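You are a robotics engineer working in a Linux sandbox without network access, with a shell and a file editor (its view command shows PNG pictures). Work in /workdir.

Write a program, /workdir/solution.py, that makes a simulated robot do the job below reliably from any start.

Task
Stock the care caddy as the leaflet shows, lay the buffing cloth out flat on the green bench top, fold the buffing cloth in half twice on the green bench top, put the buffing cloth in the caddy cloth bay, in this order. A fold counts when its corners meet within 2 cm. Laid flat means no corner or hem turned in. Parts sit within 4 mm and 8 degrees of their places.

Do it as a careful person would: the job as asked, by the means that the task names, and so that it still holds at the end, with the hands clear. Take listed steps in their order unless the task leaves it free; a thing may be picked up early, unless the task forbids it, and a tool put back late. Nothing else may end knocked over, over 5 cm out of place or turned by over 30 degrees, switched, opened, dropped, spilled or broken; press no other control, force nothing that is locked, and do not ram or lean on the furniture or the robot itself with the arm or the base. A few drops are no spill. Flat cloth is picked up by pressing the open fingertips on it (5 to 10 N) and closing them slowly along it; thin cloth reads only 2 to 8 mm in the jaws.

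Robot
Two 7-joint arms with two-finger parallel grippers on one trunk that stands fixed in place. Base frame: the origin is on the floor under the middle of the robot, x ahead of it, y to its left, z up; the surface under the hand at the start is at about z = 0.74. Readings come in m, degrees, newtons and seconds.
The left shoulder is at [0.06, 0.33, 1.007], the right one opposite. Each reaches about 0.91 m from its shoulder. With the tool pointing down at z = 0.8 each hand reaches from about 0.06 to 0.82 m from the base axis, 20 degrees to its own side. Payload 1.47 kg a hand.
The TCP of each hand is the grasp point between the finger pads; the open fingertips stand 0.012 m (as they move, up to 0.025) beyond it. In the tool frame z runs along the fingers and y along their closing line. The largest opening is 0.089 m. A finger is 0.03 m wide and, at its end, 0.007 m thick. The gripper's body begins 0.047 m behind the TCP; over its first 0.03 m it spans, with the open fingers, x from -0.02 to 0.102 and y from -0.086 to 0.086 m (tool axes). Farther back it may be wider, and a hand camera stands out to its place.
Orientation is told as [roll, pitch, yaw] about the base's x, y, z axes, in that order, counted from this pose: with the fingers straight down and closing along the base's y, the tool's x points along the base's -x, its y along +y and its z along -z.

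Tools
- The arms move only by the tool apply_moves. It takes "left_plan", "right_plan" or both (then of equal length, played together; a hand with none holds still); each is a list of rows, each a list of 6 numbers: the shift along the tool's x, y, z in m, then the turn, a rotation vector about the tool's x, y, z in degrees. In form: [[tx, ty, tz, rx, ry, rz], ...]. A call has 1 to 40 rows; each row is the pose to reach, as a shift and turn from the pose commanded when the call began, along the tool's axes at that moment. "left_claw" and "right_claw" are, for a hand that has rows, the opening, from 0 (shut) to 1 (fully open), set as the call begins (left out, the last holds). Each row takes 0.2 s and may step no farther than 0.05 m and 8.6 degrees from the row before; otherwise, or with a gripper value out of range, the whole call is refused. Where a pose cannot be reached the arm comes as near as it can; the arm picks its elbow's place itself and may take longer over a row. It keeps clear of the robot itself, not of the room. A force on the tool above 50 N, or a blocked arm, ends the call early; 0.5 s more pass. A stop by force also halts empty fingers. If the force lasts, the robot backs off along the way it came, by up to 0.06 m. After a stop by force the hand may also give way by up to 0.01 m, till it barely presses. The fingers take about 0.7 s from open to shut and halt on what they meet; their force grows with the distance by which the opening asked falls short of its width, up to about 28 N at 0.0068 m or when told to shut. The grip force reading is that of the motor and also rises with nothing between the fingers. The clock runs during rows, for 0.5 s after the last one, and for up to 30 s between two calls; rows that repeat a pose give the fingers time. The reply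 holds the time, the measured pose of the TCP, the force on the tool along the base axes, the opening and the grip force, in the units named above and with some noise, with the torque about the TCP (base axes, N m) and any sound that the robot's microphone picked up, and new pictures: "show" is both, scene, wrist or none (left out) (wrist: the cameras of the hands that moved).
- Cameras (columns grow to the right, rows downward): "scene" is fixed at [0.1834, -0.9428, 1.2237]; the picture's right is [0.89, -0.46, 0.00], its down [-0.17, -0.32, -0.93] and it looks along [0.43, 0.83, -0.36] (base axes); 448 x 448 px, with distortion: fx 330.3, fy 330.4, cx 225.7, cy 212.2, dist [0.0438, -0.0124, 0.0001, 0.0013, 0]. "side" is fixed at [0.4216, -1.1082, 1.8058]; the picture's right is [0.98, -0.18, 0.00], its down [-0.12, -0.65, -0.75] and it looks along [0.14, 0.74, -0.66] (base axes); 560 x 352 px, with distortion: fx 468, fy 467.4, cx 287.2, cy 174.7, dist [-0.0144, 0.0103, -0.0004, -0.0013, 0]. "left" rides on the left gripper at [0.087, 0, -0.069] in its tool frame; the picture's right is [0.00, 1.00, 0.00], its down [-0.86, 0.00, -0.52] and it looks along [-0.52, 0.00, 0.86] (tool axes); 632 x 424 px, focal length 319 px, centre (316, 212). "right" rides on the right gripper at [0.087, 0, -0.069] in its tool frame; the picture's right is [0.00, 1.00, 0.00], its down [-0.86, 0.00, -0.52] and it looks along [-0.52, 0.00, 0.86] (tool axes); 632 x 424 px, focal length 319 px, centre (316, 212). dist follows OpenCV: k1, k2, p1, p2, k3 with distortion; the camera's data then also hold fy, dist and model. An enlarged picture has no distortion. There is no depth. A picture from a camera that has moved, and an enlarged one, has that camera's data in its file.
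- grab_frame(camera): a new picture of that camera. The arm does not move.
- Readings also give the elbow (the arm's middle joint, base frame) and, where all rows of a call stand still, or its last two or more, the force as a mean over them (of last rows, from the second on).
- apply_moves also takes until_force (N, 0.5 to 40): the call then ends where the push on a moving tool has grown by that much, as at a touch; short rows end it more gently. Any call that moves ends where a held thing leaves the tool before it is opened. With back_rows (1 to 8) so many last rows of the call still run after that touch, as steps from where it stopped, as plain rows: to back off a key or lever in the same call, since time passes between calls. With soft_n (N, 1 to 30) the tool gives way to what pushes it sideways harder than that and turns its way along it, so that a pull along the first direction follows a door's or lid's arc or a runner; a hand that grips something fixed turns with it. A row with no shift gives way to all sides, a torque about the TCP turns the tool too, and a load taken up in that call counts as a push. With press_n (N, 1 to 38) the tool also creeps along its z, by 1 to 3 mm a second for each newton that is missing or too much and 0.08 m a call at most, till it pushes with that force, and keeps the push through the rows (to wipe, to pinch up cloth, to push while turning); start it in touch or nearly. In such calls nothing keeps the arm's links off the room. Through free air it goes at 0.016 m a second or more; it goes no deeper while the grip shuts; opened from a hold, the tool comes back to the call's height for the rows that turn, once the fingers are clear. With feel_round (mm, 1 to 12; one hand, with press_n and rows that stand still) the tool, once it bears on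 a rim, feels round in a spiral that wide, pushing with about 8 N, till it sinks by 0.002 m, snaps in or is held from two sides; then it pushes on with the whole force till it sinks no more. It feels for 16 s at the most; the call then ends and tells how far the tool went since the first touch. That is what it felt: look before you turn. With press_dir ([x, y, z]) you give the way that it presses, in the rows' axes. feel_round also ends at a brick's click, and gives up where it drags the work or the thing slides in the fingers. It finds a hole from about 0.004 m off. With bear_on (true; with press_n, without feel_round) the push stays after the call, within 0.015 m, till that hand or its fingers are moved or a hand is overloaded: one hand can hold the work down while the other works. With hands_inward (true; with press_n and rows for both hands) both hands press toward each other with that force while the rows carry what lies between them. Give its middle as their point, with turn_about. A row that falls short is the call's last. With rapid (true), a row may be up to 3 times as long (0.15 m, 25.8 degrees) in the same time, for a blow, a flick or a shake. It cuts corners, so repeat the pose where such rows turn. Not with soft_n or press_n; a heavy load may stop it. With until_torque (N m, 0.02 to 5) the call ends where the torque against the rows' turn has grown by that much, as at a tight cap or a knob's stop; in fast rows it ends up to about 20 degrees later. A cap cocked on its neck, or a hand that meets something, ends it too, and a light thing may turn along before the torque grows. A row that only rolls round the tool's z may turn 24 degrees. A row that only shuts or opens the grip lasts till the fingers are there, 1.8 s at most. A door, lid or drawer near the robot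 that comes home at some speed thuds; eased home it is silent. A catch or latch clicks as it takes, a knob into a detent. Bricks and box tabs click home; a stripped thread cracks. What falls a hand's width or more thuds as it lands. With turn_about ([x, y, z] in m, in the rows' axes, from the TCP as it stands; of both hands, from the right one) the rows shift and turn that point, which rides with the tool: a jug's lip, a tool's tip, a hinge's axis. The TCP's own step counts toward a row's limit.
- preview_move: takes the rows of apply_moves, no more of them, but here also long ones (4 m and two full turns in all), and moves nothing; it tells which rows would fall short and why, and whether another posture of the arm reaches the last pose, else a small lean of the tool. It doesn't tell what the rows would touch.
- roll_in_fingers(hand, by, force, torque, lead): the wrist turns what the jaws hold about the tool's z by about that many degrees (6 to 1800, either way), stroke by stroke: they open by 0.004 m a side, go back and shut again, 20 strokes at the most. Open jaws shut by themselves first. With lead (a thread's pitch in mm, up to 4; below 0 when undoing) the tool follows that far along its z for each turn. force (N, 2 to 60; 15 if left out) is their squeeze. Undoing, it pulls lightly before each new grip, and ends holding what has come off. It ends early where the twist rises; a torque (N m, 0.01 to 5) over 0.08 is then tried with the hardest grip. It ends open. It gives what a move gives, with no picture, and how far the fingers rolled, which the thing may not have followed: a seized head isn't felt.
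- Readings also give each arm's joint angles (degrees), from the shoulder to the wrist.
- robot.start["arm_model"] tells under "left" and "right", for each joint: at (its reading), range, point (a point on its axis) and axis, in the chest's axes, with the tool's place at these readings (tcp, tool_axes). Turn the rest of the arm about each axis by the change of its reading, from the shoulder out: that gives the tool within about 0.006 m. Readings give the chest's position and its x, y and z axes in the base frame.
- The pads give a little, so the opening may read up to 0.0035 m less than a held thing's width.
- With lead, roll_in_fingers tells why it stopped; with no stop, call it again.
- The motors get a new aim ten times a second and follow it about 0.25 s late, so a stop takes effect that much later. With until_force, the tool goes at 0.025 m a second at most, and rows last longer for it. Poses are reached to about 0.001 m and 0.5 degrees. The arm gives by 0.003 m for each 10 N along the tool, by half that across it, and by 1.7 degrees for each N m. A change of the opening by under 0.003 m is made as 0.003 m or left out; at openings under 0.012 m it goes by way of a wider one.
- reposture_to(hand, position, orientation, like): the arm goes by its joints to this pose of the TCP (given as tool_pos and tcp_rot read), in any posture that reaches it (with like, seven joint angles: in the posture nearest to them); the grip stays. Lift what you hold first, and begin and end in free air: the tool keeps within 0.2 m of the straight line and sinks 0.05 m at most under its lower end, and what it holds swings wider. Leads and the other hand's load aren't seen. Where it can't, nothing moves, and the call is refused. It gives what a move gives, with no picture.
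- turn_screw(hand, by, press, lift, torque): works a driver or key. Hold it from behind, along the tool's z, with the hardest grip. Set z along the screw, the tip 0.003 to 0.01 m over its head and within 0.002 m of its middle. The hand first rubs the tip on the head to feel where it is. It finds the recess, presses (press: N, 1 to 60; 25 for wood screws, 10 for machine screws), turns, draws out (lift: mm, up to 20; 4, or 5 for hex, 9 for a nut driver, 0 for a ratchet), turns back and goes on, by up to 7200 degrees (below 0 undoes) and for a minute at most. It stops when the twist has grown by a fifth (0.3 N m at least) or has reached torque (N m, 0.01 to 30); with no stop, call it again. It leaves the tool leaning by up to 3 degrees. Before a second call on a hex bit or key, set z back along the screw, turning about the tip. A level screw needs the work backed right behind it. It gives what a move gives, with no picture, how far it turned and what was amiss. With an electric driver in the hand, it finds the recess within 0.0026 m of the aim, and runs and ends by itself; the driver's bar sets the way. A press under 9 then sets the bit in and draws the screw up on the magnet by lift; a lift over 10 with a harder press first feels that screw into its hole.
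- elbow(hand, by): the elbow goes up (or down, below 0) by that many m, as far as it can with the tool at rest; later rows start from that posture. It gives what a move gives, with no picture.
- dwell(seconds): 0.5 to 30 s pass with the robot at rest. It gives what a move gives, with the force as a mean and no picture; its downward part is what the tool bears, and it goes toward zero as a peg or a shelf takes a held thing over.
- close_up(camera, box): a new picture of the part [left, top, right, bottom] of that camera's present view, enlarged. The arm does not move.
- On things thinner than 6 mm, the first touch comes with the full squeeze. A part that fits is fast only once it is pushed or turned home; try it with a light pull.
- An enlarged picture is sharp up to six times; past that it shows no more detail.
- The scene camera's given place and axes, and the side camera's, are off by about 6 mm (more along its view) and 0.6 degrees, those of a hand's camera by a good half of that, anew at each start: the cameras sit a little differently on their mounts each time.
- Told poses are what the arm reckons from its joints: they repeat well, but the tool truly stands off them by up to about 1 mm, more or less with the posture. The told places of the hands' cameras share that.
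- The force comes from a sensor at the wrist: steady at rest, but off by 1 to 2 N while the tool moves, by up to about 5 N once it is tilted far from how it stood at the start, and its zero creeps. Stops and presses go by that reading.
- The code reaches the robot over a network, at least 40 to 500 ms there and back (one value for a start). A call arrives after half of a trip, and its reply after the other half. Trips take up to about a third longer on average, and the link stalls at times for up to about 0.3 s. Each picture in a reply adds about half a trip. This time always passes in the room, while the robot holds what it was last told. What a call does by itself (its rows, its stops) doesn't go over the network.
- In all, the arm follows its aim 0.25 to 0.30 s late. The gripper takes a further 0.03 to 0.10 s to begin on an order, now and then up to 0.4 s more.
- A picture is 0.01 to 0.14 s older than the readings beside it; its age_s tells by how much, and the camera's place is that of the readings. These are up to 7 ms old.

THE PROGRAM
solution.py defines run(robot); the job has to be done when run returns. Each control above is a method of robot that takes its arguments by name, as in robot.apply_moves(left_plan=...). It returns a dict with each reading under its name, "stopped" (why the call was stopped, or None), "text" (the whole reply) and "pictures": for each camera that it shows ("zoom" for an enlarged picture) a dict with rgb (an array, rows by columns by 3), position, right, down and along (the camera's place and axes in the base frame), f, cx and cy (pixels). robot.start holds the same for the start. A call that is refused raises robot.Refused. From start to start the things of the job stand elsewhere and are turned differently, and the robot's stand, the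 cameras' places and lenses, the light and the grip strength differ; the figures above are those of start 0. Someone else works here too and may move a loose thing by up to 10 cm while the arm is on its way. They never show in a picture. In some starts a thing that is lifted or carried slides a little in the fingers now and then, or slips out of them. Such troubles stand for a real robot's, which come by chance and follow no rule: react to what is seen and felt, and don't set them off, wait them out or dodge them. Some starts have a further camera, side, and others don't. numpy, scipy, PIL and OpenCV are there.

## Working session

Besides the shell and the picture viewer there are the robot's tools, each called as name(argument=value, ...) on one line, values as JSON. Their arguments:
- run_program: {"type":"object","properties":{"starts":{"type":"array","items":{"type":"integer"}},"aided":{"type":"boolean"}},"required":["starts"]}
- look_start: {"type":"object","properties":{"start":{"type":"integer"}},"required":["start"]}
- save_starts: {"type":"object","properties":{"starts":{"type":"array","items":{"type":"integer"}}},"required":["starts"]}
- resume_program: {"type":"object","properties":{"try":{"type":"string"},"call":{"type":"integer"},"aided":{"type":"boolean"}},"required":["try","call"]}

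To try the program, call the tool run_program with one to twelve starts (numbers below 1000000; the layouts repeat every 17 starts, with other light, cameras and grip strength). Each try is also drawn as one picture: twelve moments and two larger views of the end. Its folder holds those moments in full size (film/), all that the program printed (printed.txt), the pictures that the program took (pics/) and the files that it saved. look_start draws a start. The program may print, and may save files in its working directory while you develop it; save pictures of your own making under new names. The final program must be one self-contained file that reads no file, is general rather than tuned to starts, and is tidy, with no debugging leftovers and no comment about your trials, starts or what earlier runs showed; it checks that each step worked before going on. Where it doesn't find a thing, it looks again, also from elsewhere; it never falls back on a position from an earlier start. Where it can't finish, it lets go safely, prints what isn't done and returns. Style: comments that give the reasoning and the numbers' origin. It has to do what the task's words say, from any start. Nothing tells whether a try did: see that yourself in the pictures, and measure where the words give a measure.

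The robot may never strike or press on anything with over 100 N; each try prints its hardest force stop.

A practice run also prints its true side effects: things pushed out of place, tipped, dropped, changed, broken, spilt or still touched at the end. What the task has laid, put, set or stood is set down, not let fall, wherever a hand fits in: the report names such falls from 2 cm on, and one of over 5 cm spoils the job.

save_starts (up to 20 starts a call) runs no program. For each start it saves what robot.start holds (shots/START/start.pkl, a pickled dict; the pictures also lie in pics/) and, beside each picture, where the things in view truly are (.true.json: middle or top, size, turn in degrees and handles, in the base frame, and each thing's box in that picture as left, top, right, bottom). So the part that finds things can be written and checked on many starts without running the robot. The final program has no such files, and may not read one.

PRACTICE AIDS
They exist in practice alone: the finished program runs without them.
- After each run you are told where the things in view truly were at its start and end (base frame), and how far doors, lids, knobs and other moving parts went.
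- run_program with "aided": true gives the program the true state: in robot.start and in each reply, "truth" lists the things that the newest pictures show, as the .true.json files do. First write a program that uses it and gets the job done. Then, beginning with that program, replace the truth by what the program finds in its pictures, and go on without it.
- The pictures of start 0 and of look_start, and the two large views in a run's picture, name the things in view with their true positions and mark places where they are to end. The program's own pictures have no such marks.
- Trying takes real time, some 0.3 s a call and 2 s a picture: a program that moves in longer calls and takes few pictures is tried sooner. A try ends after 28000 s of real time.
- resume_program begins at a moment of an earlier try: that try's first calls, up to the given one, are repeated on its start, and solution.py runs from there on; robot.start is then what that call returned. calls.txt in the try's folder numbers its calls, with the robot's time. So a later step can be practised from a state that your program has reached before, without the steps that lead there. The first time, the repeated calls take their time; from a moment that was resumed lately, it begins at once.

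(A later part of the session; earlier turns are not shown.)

```bash
cd /workdir; cp -r dev dev_bak16; wc -l dev/*.py | tail -40; cat mk.sh; cat dev/c1.py dev/c2.py
```

```text
    31 dev/t_why3.py
    17 dev/t_why4.py
    12 dev/t_wood.py
     6 dev/t_ws.py
     1 dev/v.py
    25 dev/wp.py
    21 dev/wr.py
    25 dev/x0.py
    14 dev/x1.py
    10 dev/x10.py
    32 dev/x11.py
    14 dev/x12.py
    11 dev/x13.py
    14 dev/x14.py
    14 dev/x15.py
    10 dev/x16.py
    18 dev/x17.py
    22 dev/x18.py
    32 dev/x19.py
    21 dev/x2.py
    22 dev/x20.py
    25 dev/x21.py
    10 dev/x22.py
    55 dev/x23.py
    36 dev/x24.py
    68 dev/x25.py
    16 dev/x26.py
    37 dev/x27.py
    95 dev/x28.py
    15 dev/x29.py
    28 dev/x3.py
    25 dev/x30.py
    27 dev/x4.py
    36 dev/x5.py
    32 dev/x6.py
     9 dev/x7.py
    23 dev/x8.py
    18 dev/x9.py
    10 dev/xs.py
  5028 total
#!/bin/sh
cd /workdir/dev && cat [a-h]_*.py dbg.py "$@" > ../solution.py && python3 -m py_compile ../solution.py && wc -l ../solution.py
VAR={}
def _snap(s,tag):
    g=s.rig; cam='side' if 'side' in g.robot.start['pictures'] or getattr(g,'hasside',False) else 'scene'
    if not hasattr(g,'sv'): g.sv=View(g.robot.start['pictures'].get(cam) or g.call('grab_frame',camera=cam)['pictures'][cam])
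    hs=list(s.holding) or None
    c=np.mean([s.fingertip(h) for h in hs],0) if hs else s.spot.copy(); c=(c+at(s.middle,(c[2]+BENCH)/2))/2
    u=g.sv.project(c); r=g.sv.f*0.22/np.linalg.norm(c-g.sv.pos); H,W=g.sv.rgb.shape[:2]
    u=np.clip(u,[1.5*r,r],[W-1.5*r,H-r])
    p=g.call('close_up',camera=cam,box=[int(u[0]-1.5*r),int(u[1]-r),int(u[0]+1.5*r),int(u[1]+r)])['pictures']['zoom']
    pickle.dump(dict(pic=p,truth=dict(g.truth)),open(f'x{g.n:03d}_{tag}.pkl','wb'))
class TimeUp(Exception): pass
def _cd(s,tag,hands,*a):
    r=s.rig.now; f=lambda v:np.round(np.array(v)*1e3).astype(int).tolist()
    if tag=='sides':
        o=a[0]; q,stray=o.quadrangle(); t=s.rig.truth.get('buffing cloth')
        print(f"#{s.rig.n} t={r['clock']:.0f} LOOK folds={s.folds} open={o.area/SIDE**2:.2f} whole={o.whole} bay={int(s.in_bay(o))} neat={int(_neat(s,o,s.folds or 0))} sides",f(np.linalg.norm(q-np.roll(q,1,0),axis=1)),'stray',f(stray),'mid',f(o.centre[:2]),*(['truth',f(t['own_corners']),t['lies_open'],t['top_z'],'apart',_apart(t['own_corners'],s.folds)] if t else []))
        if time.time()-s.rig.t0>VAR.get('real',1e9): raise TimeUp()
        return
    if tag not in ('carried','open','op','up'): print(f"#{s.rig.n} t={r['clock']:.0f} {tag}",*[f"{h[0]}{f(s.fingertip(h))} yaw{bearing(-s.rig.pose(h)[1][:,0])%360:.0f} ln{np.degrees(np.arccos(-s.rig.pose(h)[1][2,2])):.0f} sw{np.degrees(Chain.swivel(s.rig.chain[h].forward(s.rig.joints()[h])[2])):.0f} F{r[h+'_wrist_force']} w{r[h+'_gripper_width']*1e3:.1f}" for h in hands],*[f(x) for x in a])
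    if tag in SNAP and s.folds: _snap(s,tag)
    if tag in WRIST and s.folds:
        for h in hands:
            p=s.rig.call('close_up',camera=h,box=[211,190,421,330] if tag!="laid" else [106,100,526,380])['pictures']['zoom']; pickle.dump(dict(pic=p),open(f'w{s.rig.n:03d}_{tag}_{h[0]}.pkl','wb')); print('    tc',f(s.rig.truth['buffing cloth']['own_corners']))
SNAP=(); WRIST=()
Fingers.debug=_cd; Fingers.variant=lambda s,k,d:VAR.get(k,d)
_neat=Cloth.neat
def _tneat(s,o,folds):
    t=s.rig.truth.get('buffing cloth')
    if not folds or not t or not VAR.get('truth'): return _neat(s,o,folds)
    return _apart(t['own_corners'],folds)<=VAR['truth'] and abs(o.area/SIDE**2*2**folds-1)<0.2
Cloth.neat=_tneat
def run(robot):
    b=Bench(robot); g=b.rig
    try:
        b.look_round(); print('cad',b.caddy.pose*[1e3,1e3,57.3],round(b.caddy.misfit,2),[p.key for p in b.parts if p.pose is None],b.front,g.wall_y)
        Stocker(b).stock()
    except Exception: print(traceback.format_exc()[-900:])
    try:
        print('CLOTH',g.n); c=Cloth(b)
        while True:
            c.stow(); print('DONE')
            if not VAR.get('loop'): break
            c.folds=None
    except TimeUp: c.set_down()
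    except Exception: print(traceback.format_exc()[-900:])
    b.stand_back()
    print('rt',round(time.time()-g.t0),g.now['clock'],[p.key for p in b.parts if not p.seated])

def _apart(C,folds):
    C=np.array(C); D=cdist(C,C)*1e3
    return round(D.max()) if folds==2 else round(min(max(D[0,1],D[2,3]),max(D[0,3],D[1,2]))) if folds==1 else ''
_rng=np.random.default_rng()
def _var(s,k,d):
    v=VAR.get(k,d)
    if isinstance(v,list):
        v=v[_rng.integers(len(v))]; print('   var',k,v)
    return v
Fingers.variant=_var
_tips=Cloth.tips
def _ttips(s,o):
    t=s.rig.truth.get('buffing cloth')
    if t and VAR.get('known') and not len(s.known):
        s.known=np.array(t['own_corners']); r=_tips(s,o); s.known=[]; return r
    return _tips(s,o)
Cloth.tips=_ttips
_stacked=Cloth.stacked
def _tst(s,o):
    r=_stacked(s,o); print('   stacked',r); return True
Cloth.stacked=_tst
def _apart(C,folds):
    C=np.array(C); D=cdist(C,C)*1e3
    return round(D.max()) if folds==2 else round(min(max(D[0,1],D[2,3]),max(D[0,3],D[1,2]))) if folds==1 else ''
```

```bash
cd /workdir; sed -n 1,430p dev/g_cloth.py
```

```text
# ---------------------------------------------------------------------------
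# Handling the cloth
# ---------------------------------------------------------------------------
def fingertips(point, rot):
    """The hand's pose with its nearly shut fingertips at that point. When it leans,
    the tips (0.03 by 0.024 m) come lowest with one corner, so that goes there."""
    low = -np.sign(rot[2, 0]) * rot[:, 0]
    corner = at(min(0.011, 0.065 * abs(low[2])) * low, 0.014 * low[2] - 0.012 * abs(rot[2, 1]))
    return point - tip_length(0.01) * rot[:, 2] - corner, rot


def part_of(paths, first, last):
    return {hand: path[first:last] for hand, path in paths.items()}


class Fingers:
    """Plans and makes the hands' moves with the cloth. A path is a list of poses: above the
    place where the fingers take hold, on that place, and then on to where they let go."""

    BITE = 0.045        # the fingers are set down this far apart: a much shorter span will not buckle
    PRESS = 7.0         # N, of the 5 to 10 that the task gives
    WIDE, FIRM = 0.061, 13.0        # the same for two layers: they take a longer span, and the lower one more grip
    LIGHT = 2.5         # N: too little to drag the lower of two layers along
    BESIDE = 0.008      # a finger that is to miss the cloth is set down this far from its edge
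    BARE = 0.001        # the jaws read more than this on any cloth,
    PLEAT = 0.0018      # more than this on a pleat,
    SINGLE = 0.0037     # and no more than this on a pleat of one layer
    DOUBLE = (0.0028, 0.0075)       # on a pleat of two layers; more means that a crease props the jaws open
    LAYER = 0.0014      # the height of a layer under a fingertip
    # For a scoop of so many layers: the push (N), the most that the hand is tipped (radians), and the
    # range of the jaws' reading. The edge comes up as a pleat or, half as thick, upright.
    SCOOPS = {1: (5, 0.03, 0.0012, 0.0048), 2: (7, 0.12, 0.0023, 0.0068), 4: (6, 0.035, 0.005, 0.02)}
    BENT = np.radians(36)       # an elbow that is bent less leaves the arm no reach in reserve

    def __init__(self, bench):
        self.bench, self.rig = bench, bench.rig
        self.front = bench.caddy.pose[0] - 0.25 if bench.front is None else bench.front
        self.holding = []       # the hands that have the cloth

    def fingertip(self, hand):
        pos, rot = self.rig.pose(hand)
        return pos + tip_length(0.01) * rot[:, 2]

    def held(self, hands=None):
        return all(self.rig.opening(hand) > self.BARE for hand in hands or self.holding)

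    # -- planning -----------------------------------------------------------------------
    def clear(self, pose, opening):
        hand, (pos, rot) = hand_points(opening, 0.02), pose
        # `fingertips` has reckoned with the length of the shut fingers.
        pos = pos + (tip_length(0.01) - tip_length(opening)) * rot[:, 2]
        points = pos + hand @ rot.T
        # The caddy's place is known to some 3 mm; a finger that is lower than its rim keeps twice that from it.
        rim = self.bench.caddy.distance(at((0, 0), Caddy.TOP - 0.008) + points[points[:, 2] < Caddy.TOP - 0.006] * (1, 1, 0))
        return (self.bench.clearance(hand, [(pos + 0.004 * UP, rot)]) > 0.002 and rim.min(initial=1) > 0.006
                and all(block.distance(points).min() > 0.012 for block in self.rig.obstacles))

    def reach(self, hand, point, yaw, opening, partner, least):
        """The pose with the fingertips at the point, leant as little as its reach and the room allow; or None. To press
        on the cloth both fingertips have to be level, so there it leans only about the closing line. With the other hand close by
        at the heading `partner`, the wrist leans away from it, by `least` degrees at least; and away from the trunk, to spare the elbow."""
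        rig, outward = self.rig, at(point - self.rig.chain[hand].shoulder, 0)
        toward = bearing(outward) + 180 * (np.linalg.norm(outward) < 0.45) if partner is None else partner
        tilt = 0 if partner is None else np.radians(np.interp(point[0], (0.2, 0.4), (30, 0))) * abs(heading(partner)[1])
        if point[2] < self.bench.caddy.height(point) + 0.003:
            toward, tilt = yaw + 180 * (abs(wrap(toward - yaw)) > 90), 0
        for lean in range(least, 41, 10):
            pose = fingertips(point, turn(heading(90), tilt) @ attitude(yaw, lean, toward))
            q = rig.chain[hand].posture(*pose, rig.SWIVELS[hand][0])
            if q is None or q[3] < self.BENT or rig.off_the_room(*rig.chain[hand].spheres(q)) < 0.012:
                continue
            if rig.slack({hand: q}, [hand]) > 0.04 and self.clear(pose, opening):
                return pose
        return None

    def route(self, hand, points, yaw, turned=0.0, openings=(BITE, 0.02), partner=None, least=0, turning=(1, 3)):
        """The path on which a hand comes down on the first point and goes through the others, turning by so many degrees
        between the two poses that `turning` numbers; or None. The openings are those at the first point and at the last."""
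        poses = []
        aside = (0, -0.07 * (hand == "right" and "left" in self.holding), 0)     # from under the left forearm
        for i, point in enumerate([at(points[0], HOVER - 0.04) + aside] + points):
            by = np.interp(i, turning, (0, turned))
            opening = openings[0] if i < 2 else openings[1] if i == len(points) else 0.01
            poses.append(self.reach(hand, point, yaw + by, opening, None if partner is None else partner + by, least))
            if poses[-1] is None or points[0][0] < self.front + 0.005:
                return None
        return poses

    def routes(self, hand, points, closing, *args, **options):
        """The paths for fingers that close along that heading, with the camera on either side; the more upright first."""
        yaws = sorted((closing + 90, closing - 90), key=lambda yaw: abs(wrap(yaw - 205)))
        routes = filter(None, (self.route(hand, points, yaw, *args, **options) for yaw in yaws))
        return sorted(routes, key=lambda poses: round(poses[1][1][2, 2], 1))

    def plan(self, routes):
        """Of each hand's routes, the first that go together, and the joint angles to begin them with."""
        for order in sorted(itertools.product(*(range(len(r)) for r in routes.values())), key=sum):
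            paths = {hand: routes[hand][i] for hand, i in zip(routes, order)}
            joints = self.rig.rehearse(paths)
            if joints is not None:
                return paths, joints
        return None

    def plan_for_one(self, points, *args, **options):
        """A plan for the hand that stays more upright on its way through the points; or None."""
        options = [(round(path[1][1][2, 2] + path[-1][1][2, 2], 2), hand, path) for hand in HANDS[::-1]
                   for path in self.routes(hand, points, *args, **options)]
        for _, hand, path in sorted(options, key=lambda o: o[0]):
            self.bench.park(OTHER[hand])
            plan = self.plan({hand: [path]})
            if plan is not None:
                return plan
        return None

    # -- taking hold ----------------------------------------------------------------------
    def bring(self, paths, joints, bite):
        """Bring the fingertips, that far open, to 0.02 m above the paths' second poses."""
        bench, rig = self.bench, self.rig
        hands = [hand for hand in HANDS[::-1] if hand in paths]

        def travel(order):
            for hand in order:
                for raised in (0, 0.15, 0):
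                    bench.travel(hand, (paths[hand][0][0] + raised * UP, paths[hand][0][1]), grip=bite)
                    if rig.swing_elbow(hand, joints[hand]) and not raised:
                        break

        try:
            travel(hands)
        except Failed:      # the hand that came first is in the other's way
            if self.holding:
                raise
            bench.park("right")
            travel(hands[::-1])
        rig.play(self.above(paths, bite, 0.02), step=0.03)

    @staticmethod
    def above(paths, bite, height):
        return {hand: [(path[1][0] + (height + tip_length(bite) - tip_length(0.01)) * UP, path[1][1])] for hand, path in paths.items()}

    def touch(self, paths, bite, press):
        self.rig.play(self.above(paths, bite, 0.003), step=0.005, until_force=4)
        self.holding = self.holding + list(paths)
        self.rig.grip(list(paths), bite, rows=4, press_n=press)

    def press_on(self, paths, joints, bite, press):
        """Set the open fingertips on the cloth, at the paths' second poses."""
        self.bring(paths, joints, bite)
        self.touch(paths, bite, press)

    def pinch(self, paths, joints, press, thickest=1.0):
        """Pinch up the cloth from above. False, with the cloth smoothed down again and the hands
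        clear, if a hand has nothing, or only the bare hem, which would slip out; or too much."""
        rig, hands = self.rig, list(paths)
        self.press_on(paths, joints, self.BITE, press)
        rig.grip(hands, 0.0, rows=5, press_n=press)
        self.debug("shut", hands)
        empty = [hand for hand in hands if rig.opening(hand) <= self.PLEAT]
        if empty and press == self.LIGHT:
            for opening in (self.BITE, 0.0):
                rig.grip(empty, opening, rows=5, press_n=self.PRESS)
            self.debug("shut", hands)
        if all(self.PLEAT < rig.opening(hand) <= thickest for hand in hands):
            return True
        rig.grip(hands, self.BITE, rows=4, press_n=3)
        self.lift_off(hands)
        return False

    def pinch_double(self, paths, joints, spine):
        """Pinch up both layers of the strip, whose fold faces that way. Left to itself, the lower layer buckles wherever it has a crease.
        So the hand at the fold, which ties the two, goes first: its ridge runs across the strip, and the other hand closes on that."""
        rig = self.rig
        self.bring(paths, joints, self.WIDE)
        for hand in sorted(paths, key=lambda hand: -paths[hand][1][0] @ spine):
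            self.touch({hand: paths[hand]}, self.WIDE, self.FIRM)
            self.slide({hand: np.zeros(3)}, self.WIDE - np.array([0, 0.005, 0.013, 0.025]), self.FIRM)
            self.debug("ridge", [hand])
            self.slide({hand: np.zeros(3)}, np.linspace(self.WIDE - 0.025, 0.013, 3), 6)
            rig.grip(hand, 0.0, rows=5, press_n=6)
            self.debug("shut", [hand])
            if not self.DOUBLE[0] < rig.opening(hand) < self.DOUBLE[1]:
                self.slide(dict.fromkeys(self.holding, np.zeros(3)), np.linspace(0.012, self.WIDE + 0.01, 4), 5)
                self.lift_off()
                return False
            if len(self.holding) == 1:
                rig.go(hand, rig.pose(hand)[0] + 0.01 * UP, anyway=True)
        return True

    def slide(self, stays, openings, press, rotation=None):
        """Go from the first of these openings through the others, pressing on the cloth. Of each hand, the
        finger on the side `stays` remains where it is. `rotation` gives the hand's axes at each opening."""
        rig = self.rig
        for before, opening in zip(openings, openings[1:]):
            paths = {}
            for hand, stay in stays.items():
                pos, rot = rig.pose(hand)
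                side, after = np.sign(rot[:, 1] @ stay) / 2, rot if rotation is None else rotation(hand, opening)
                finger = pos + rot @ (0, side * before, tip_length(before))
                paths[hand] = [(finger - after @ (0, side * opening, tip_length(opening)), after)]
            rig.play(paths, step=0.011, grip=opening, hold=1, anyway=True, press_n=press)

    def scoop_point(self, edge, inward, taken):
        return at(edge + (taken - self.BESIDE) / 2 * inward, BENCH)

    def scoop(self, plan, inwards, taken, layers):
        """Pinch up all the layers at an edge; from above, a pinch gets the top one alone. One finger holds them down, and
        the other, set on the bench beside the edge, pushes them up into a pleat. False, with the hands clear, if that fails."""
        rig, bite, (paths, joints), hands = self.rig, taken + self.BESIDE, plan, list(inwards)
        press, steepest, thinnest, thickest = self.SCOOPS[layers]

        def tipped(hand, opening):
            """So that the outer finger stays on the bench, lower than the inner one by the layers' height."""
            angle = min(layers * self.LAYER / (opening + 0.007), steepest)
            return turn(np.cross(inwards[hand], UP), angle) @ paths[hand][1][1]

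        down = {hand: [path[0], (path[1][0] + tip_length(bite) * (path[1][1] - tipped(hand, bite))[:, 2], tipped(hand, bite))]
                for hand, path in paths.items()}
        self.press_on(down, joints, bite, press)
        self.slide(inwards, np.linspace(bite, 0, int(bite / 0.01) + 2), press, tipped)
        rig.grip(hands, 0, rows=4, press_n=press)
        self.debug("scoop", hands)
        # The hem may butt on the outer finger and prop the jaws open. Met aslant, it folds.
        for hand, twist in itertools.product(hands, (20, -20)):
            if rig.opening(hand) > thickest:
                rig.grip(hand, 0.02, rows=3, press_n=2)
                rot = turn(UP, np.radians(twist)) @ tipped(hand, 0.02)
                rig.go(hand, self.fingertip(hand) - tip_length(0.01) * rot[:, 2], rot, anyway=True)
                rig.grip(hand, 0, rows=5, press_n=press)
                self.debug("scoop", [hand])
        if all(thinnest < rig.opening(hand) <= thickest for hand in hands):
            return True
        self.undo(inwards, taken)
        return False

    def undo(self, inwards, taken):
        """Open from a scoop as it was shut, which spreads the pleat out again."""
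        self.slide(inwards, np.linspace(0.012, taken + self.BESIDE + 0.01, 4), 3)
        self.lift_off()

    def feel(self, plan):
        """The heights of the shut fingertips pressed on each place of the path. Each layer under them adds to it."""
        rig, ((hand, path),), heights = self.rig, plan[0].items(), []
        self.press_on(*plan, bite=0.0, press=5)
        for pos, rot in path[1:]:
            if heights:
                rig.insist({hand: [(rig.pose(hand)[0] + 0.03 * UP, rot), (pos + 0.03 * UP, rot), (pos + 0.012 * UP, rot)]}, step=0.03)
                rig.go(hand, pos, rot, step=0.005, until_force=4, anyway=True)
            rig.grip(hand, 0.0, rows=5, press_n=5)
            heights.append(rig.pose(hand)[0][2] - pos[2])
        self.lift_off()
        return heights

    # -- carrying and letting go ----------------------------------------------------------
    def carry(self, paths, step=0.02):
        """Move the hands that hold the cloth. Where it slips from one, they go on all the same:
        every path ends with the cloth on the bench, well back from the edge."""
        for _ in range(3):
            if not self.rig.prepare(paths):
                raise Failed("the arms have no clear way with the cloth")
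            stopped = self.rig.play(paths, step=step)["stopped"]
            self.debug("carried", list(paths))
            if not stopped:
                return
            if self.held():
                break
            paths = part_of(paths, -2, None)
        raise Failed("an arm was stopped with the cloth")

    def unroll(self, paths, pat=False):
        """Open a little, and go on to the paths' last poses: the finger that trails pushes the pleat over."""
        hands = list(paths)
        self.debug("laid", hands)
        self.rig.grip(hands, 0.02, rows=2)
        self.rig.insist(part_of(paths, -1, None), step=0.01)
        if pat:
            self.rig.grip(hands, 0.02, rows=6, press_n=self.PRESS)
        self.lift_off(hands)

    def lift_off(self, hands=None):
        rig, hands = self.rig, hands or self.holding
        self.holding = [hand for hand in self.holding if hand not in hands]
        paths = {}
        for hand in hands:
            # A wrist at full stretch cannot rise; leaning the fingers outward brings it nearer.
            pos, rot = rig.pose(hand)
            lean = np.clip(np.radians(55) - rig.joints()[hand][3], 0, 0.2)
            paths[hand] = [(pos + 0.05 * UP, turn(unit(np.cross(pos - rig.chain[hand].shoulder, UP)), lean) @ rot)]
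        rig.insist(paths, step=0.02)

    def set_down(self):
        """Lower what the hands still hold onto the bench, and let it go."""
        rig = self.rig
        for hand in self.holding:
            pos, rot = rig.pose(hand)
            path = {hand: [fingertips(at((max(pos[0], self.front + 0.1), pos[1]), self.bench.caddy.height(pos) + 0.02), rot)]}
            if path[hand][0][0][2] < pos[2] and rig.prepare(path):
                rig.play(path, step=0.02, until_force=8)
        if self.holding:
            rig.grip(self.holding, self.BITE, rows=2)
            self.lift_off()


class Cloth(Fingers):
    """Lays the cloth flat, folds it and puts it away, with a look at it between any two moves.

    A pinch leaves a pleat in the jaws. So a hem is always carried over the rest of the cloth, which then trails
    behind the hands, and they go on when they have opened: the pleat unrolls forward, and no hem stays turned in."""

    HANGING = SIDE - Fingers.BITE               # from a pinch at a hem, so much hangs; the rest is in the jaws
    DRAWN = SIDE * np.sqrt(2) - Fingers.BITE    # and so much from a pinch at a corner

    def __init__(self, bench):
        super().__init__(bench)
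        # The cloth's place is on the green top between the caddy and the wall, with room for a finger
        # all round. `near` is the x of its near hem, where the elbows still bend well, and `right` the y of its right one.
        self.near = max(self.front + 0.033, 0.29)
        self.right = 0.05 + max(bench.caddy.point((s * Caddy.HALF[0], Caddy.HALF[1]), 0)[1] for s in (1, -1))
        self.middle = np.array([self.near + SIDE / 2, self.right + SIDE / 2, BENCH])
        # Drawn up over the bench's edge, 0.02 m in front of the green top, a hanging hem is combed
        # straight. The hands lower it at this x, as far out as the robot's own stand leaves room.
        self.edge = max(self.front - 0.055, 0.19)
        self.aside = max(self.right - 0.13, 0)      # close to its shoulder, the left arm is cramped any farther left
        self.spot = self.middle + (0.06, 0.03, 0)      # where to look for it first
        self.spent = []         # since it was last moved: points by which it could not be taken,
        self.wiped = []         # where it was wiped (from its middle) with its area before that,
        self.shifts = 0         # how often it has been slid along,
        self.misses = 0         # and how often a scoop has been tried at it
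        self.known = []         # where its own corners are known to lie
        self.cornered = []      # the hands that hold it by one of its own corners, the surest last
        self.joins = 0          # how often a hand has reached for it since both were free
        self.way = heading(0)   # the way along which it was last trailed
        self.rest = None        # the path on which a hand that has kept its hold would have let go
        self.opened = False     # whether it lay mostly open already before it was last laid
        self.folds = None       # how often it has been folded since it lay flat; None if it is in disorder
        self.spines = []        # the ways that its folds face

    def moved(self, spot):
        self.spot, self.rest = spot, None
        self.spent, self.wiped, self.known, self.shifts, self.misses = [], [], [], 0, 0

    # -- seeing -------------------------------------------------------------------
    def viewpoint(self, hand, spot):
        """A pose of that hand whose camera has the spot half a metre below it and 8 degrees
        above its axis, which is the middle of what the fingers leave free; or None."""
        own = heading(90 if hand == "left" else -90)
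        options = itertools.product((0, 0.08, 0.16, 0.24), (20, 30, 40, 10), (0.52, 0.45), (180, 180 - 25 * own[1]))
        for aside, lean, height, yaw in sorted(options, key=lambda o: np.hypot(o[0], 0.008 * (o[1] - 24)) - o[2]):
            rot = attitude(yaw, lean, yaw + 180)
            eye = at(spot, BENCH + height) + height * np.tan(np.radians(lean - 23)) * heading(yaw) + aside * own
            pose = eye - rot @ CAMERA_AT, rot
            joints = next(self.rig.postures({hand: pose}, choices=1, room=0.05), None)
            if joints is not None and joints[hand][3] > self.BENT:
                return pose
        return None

    def hover(self, spot):
        """Bring a free hand's camera over the spot; the right one's is the better known. Gives that hand."""
        for hand in HANDS[::-1]:
            if hand not in self.holding:
                if not self.holding:
                    self.bench.park(OTHER[hand])
                pose = self.viewpoint(hand, spot)
                if pose is not None:
                    self.bench.travel(hand, pose, grip=FULL_OPENING, hold=1)
                    return hand
        raise Failed("no hand can get its camera over the cloth")

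    def outline(self, hand, view, z):
        rig, other = self.rig, OTHER[hand]
        pos, rot = rig.pose(other)
        arm = [pos + box_points(box, 0.05) @ rot.T for box in hand_boxes(rig.opening(other))]
        arm += [centre + radius * np.vstack([np.eye(3), -np.eye(3)]) * 1.3
                for centre, radius in zip(*rig.chain[other].spheres(rig.joints()[other])) if radius]
        mask = view.without(arm, base=self.bench.mask(view))
        pixels = Outline.paint(view, mask, view.without([self.bench.caddy.corners()], base=np.ones_like(mask)) == 0)
        return None if pixels is None else Outline(view, pixels, mask, z)

    def look(self):
        """The cloth's outline, from above and enlarged."""
        rig = self.rig
        for spot in (self.spot, self.middle, self.middle + (0.1, 0.15, 0), self.middle + (0, -0.25, 0)):
            for last in (False, False, True):
                z = self.bench.caddy.height(spot) + (0.002, 0.004, 0.008)[self.folds or 0]      # the height of its edges
                hand = self.hover(spot)
                view = hand_view(rig, hand)
                outline = self.outline(hand, view, z)
                if outline is None:
                    break
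                if outline.whole or last or self.holding or np.linalg.norm((outline.middle - spot)[:2]) < 0.02:
                    self.spot = outline.middle
                    rows, columns = np.nonzero(outline.pixels)
                    box = np.clip([columns.min() - 14, rows.min() - 14, columns.max() + 14, rows.max() + 14],
                                  0, view.rgb.shape[1::-1] * 2)
                    view = hand_view(rig, hand, rig.call("close_up", camera=hand, box=box.tolist()))
                    return self.outline(hand, view, z) or outline
                spot = outline.middle
        raise Failed("the cloth is not to be seen")

    def neat(self, outline, folds):
        """Whether this is the outline of the cloth lying flat (0), or in half once or twice. A hem
        turned in makes a side short. Corners 0.02 m apart make a side of the fold 0.01 m long."""
        corners, stray = outline.quadrangle()
        sides = np.linalg.norm(corners - np.roll(corners, 1, 0), axis=1)
        sizes = SIDE * np.array([(1, 1, 1, 1), (1, 0.5, 1, 0.5), (0.5, 0.5, 0.5, 0.5)][folds])
        off = min(np.abs(sides - np.roll(sizes, shift)).max() for shift in (0, 1))
        skew = abs(np.linalg.norm(corners[0] - corners[2]) - np.linalg.norm(corners[1] - corners[3]))
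        return outline.whole and stray < (0.011, 0.016, 0.016)[folds] and off < (0.01, 0.014, 0.014)[folds] and skew < 0.02

    def loose_corners(self, outline):
        """The corners of the folded cloth's outline at which its own corners lie: those away from the folds."""
        corners = outline.quadrangle()[0]
        return corners[np.argsort(corners @ sum(self.spines[:self.folds]))[:3 - self.folds]]

    def stacked(self, outline):
        """Whether all four layers reach into the loose corner, which no picture from above can
        tell. The fingertips are pressed on its last 0.014 m either way, and then farther in."""
        corners, (corner,) = outline.quadrangle()[0], self.loose_corners(outline)
        sides = sorted(corners - corner, key=np.linalg.norm)[1:3]
        for along, across in sorted(itertools.permutations(map(unit, sides)), key=lambda ways: abs(ways[0][0])):
            point = at(corner + 0.007 * along - 0.001 * across, self.bench.caddy.height(outline.centre))
            plan = self.plan_for_one([point, point + 0.03 * along + 0.04 * across], bearing(along), openings=(0.0, 0.0))
            if plan is not None:
                edge, within = self.feel(plan)
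                self.debug("felt", [], (edge * 10, within * 10))
                return edge > within - 0.7 * self.LAYER
        return True

    def tips(self, outline):
```

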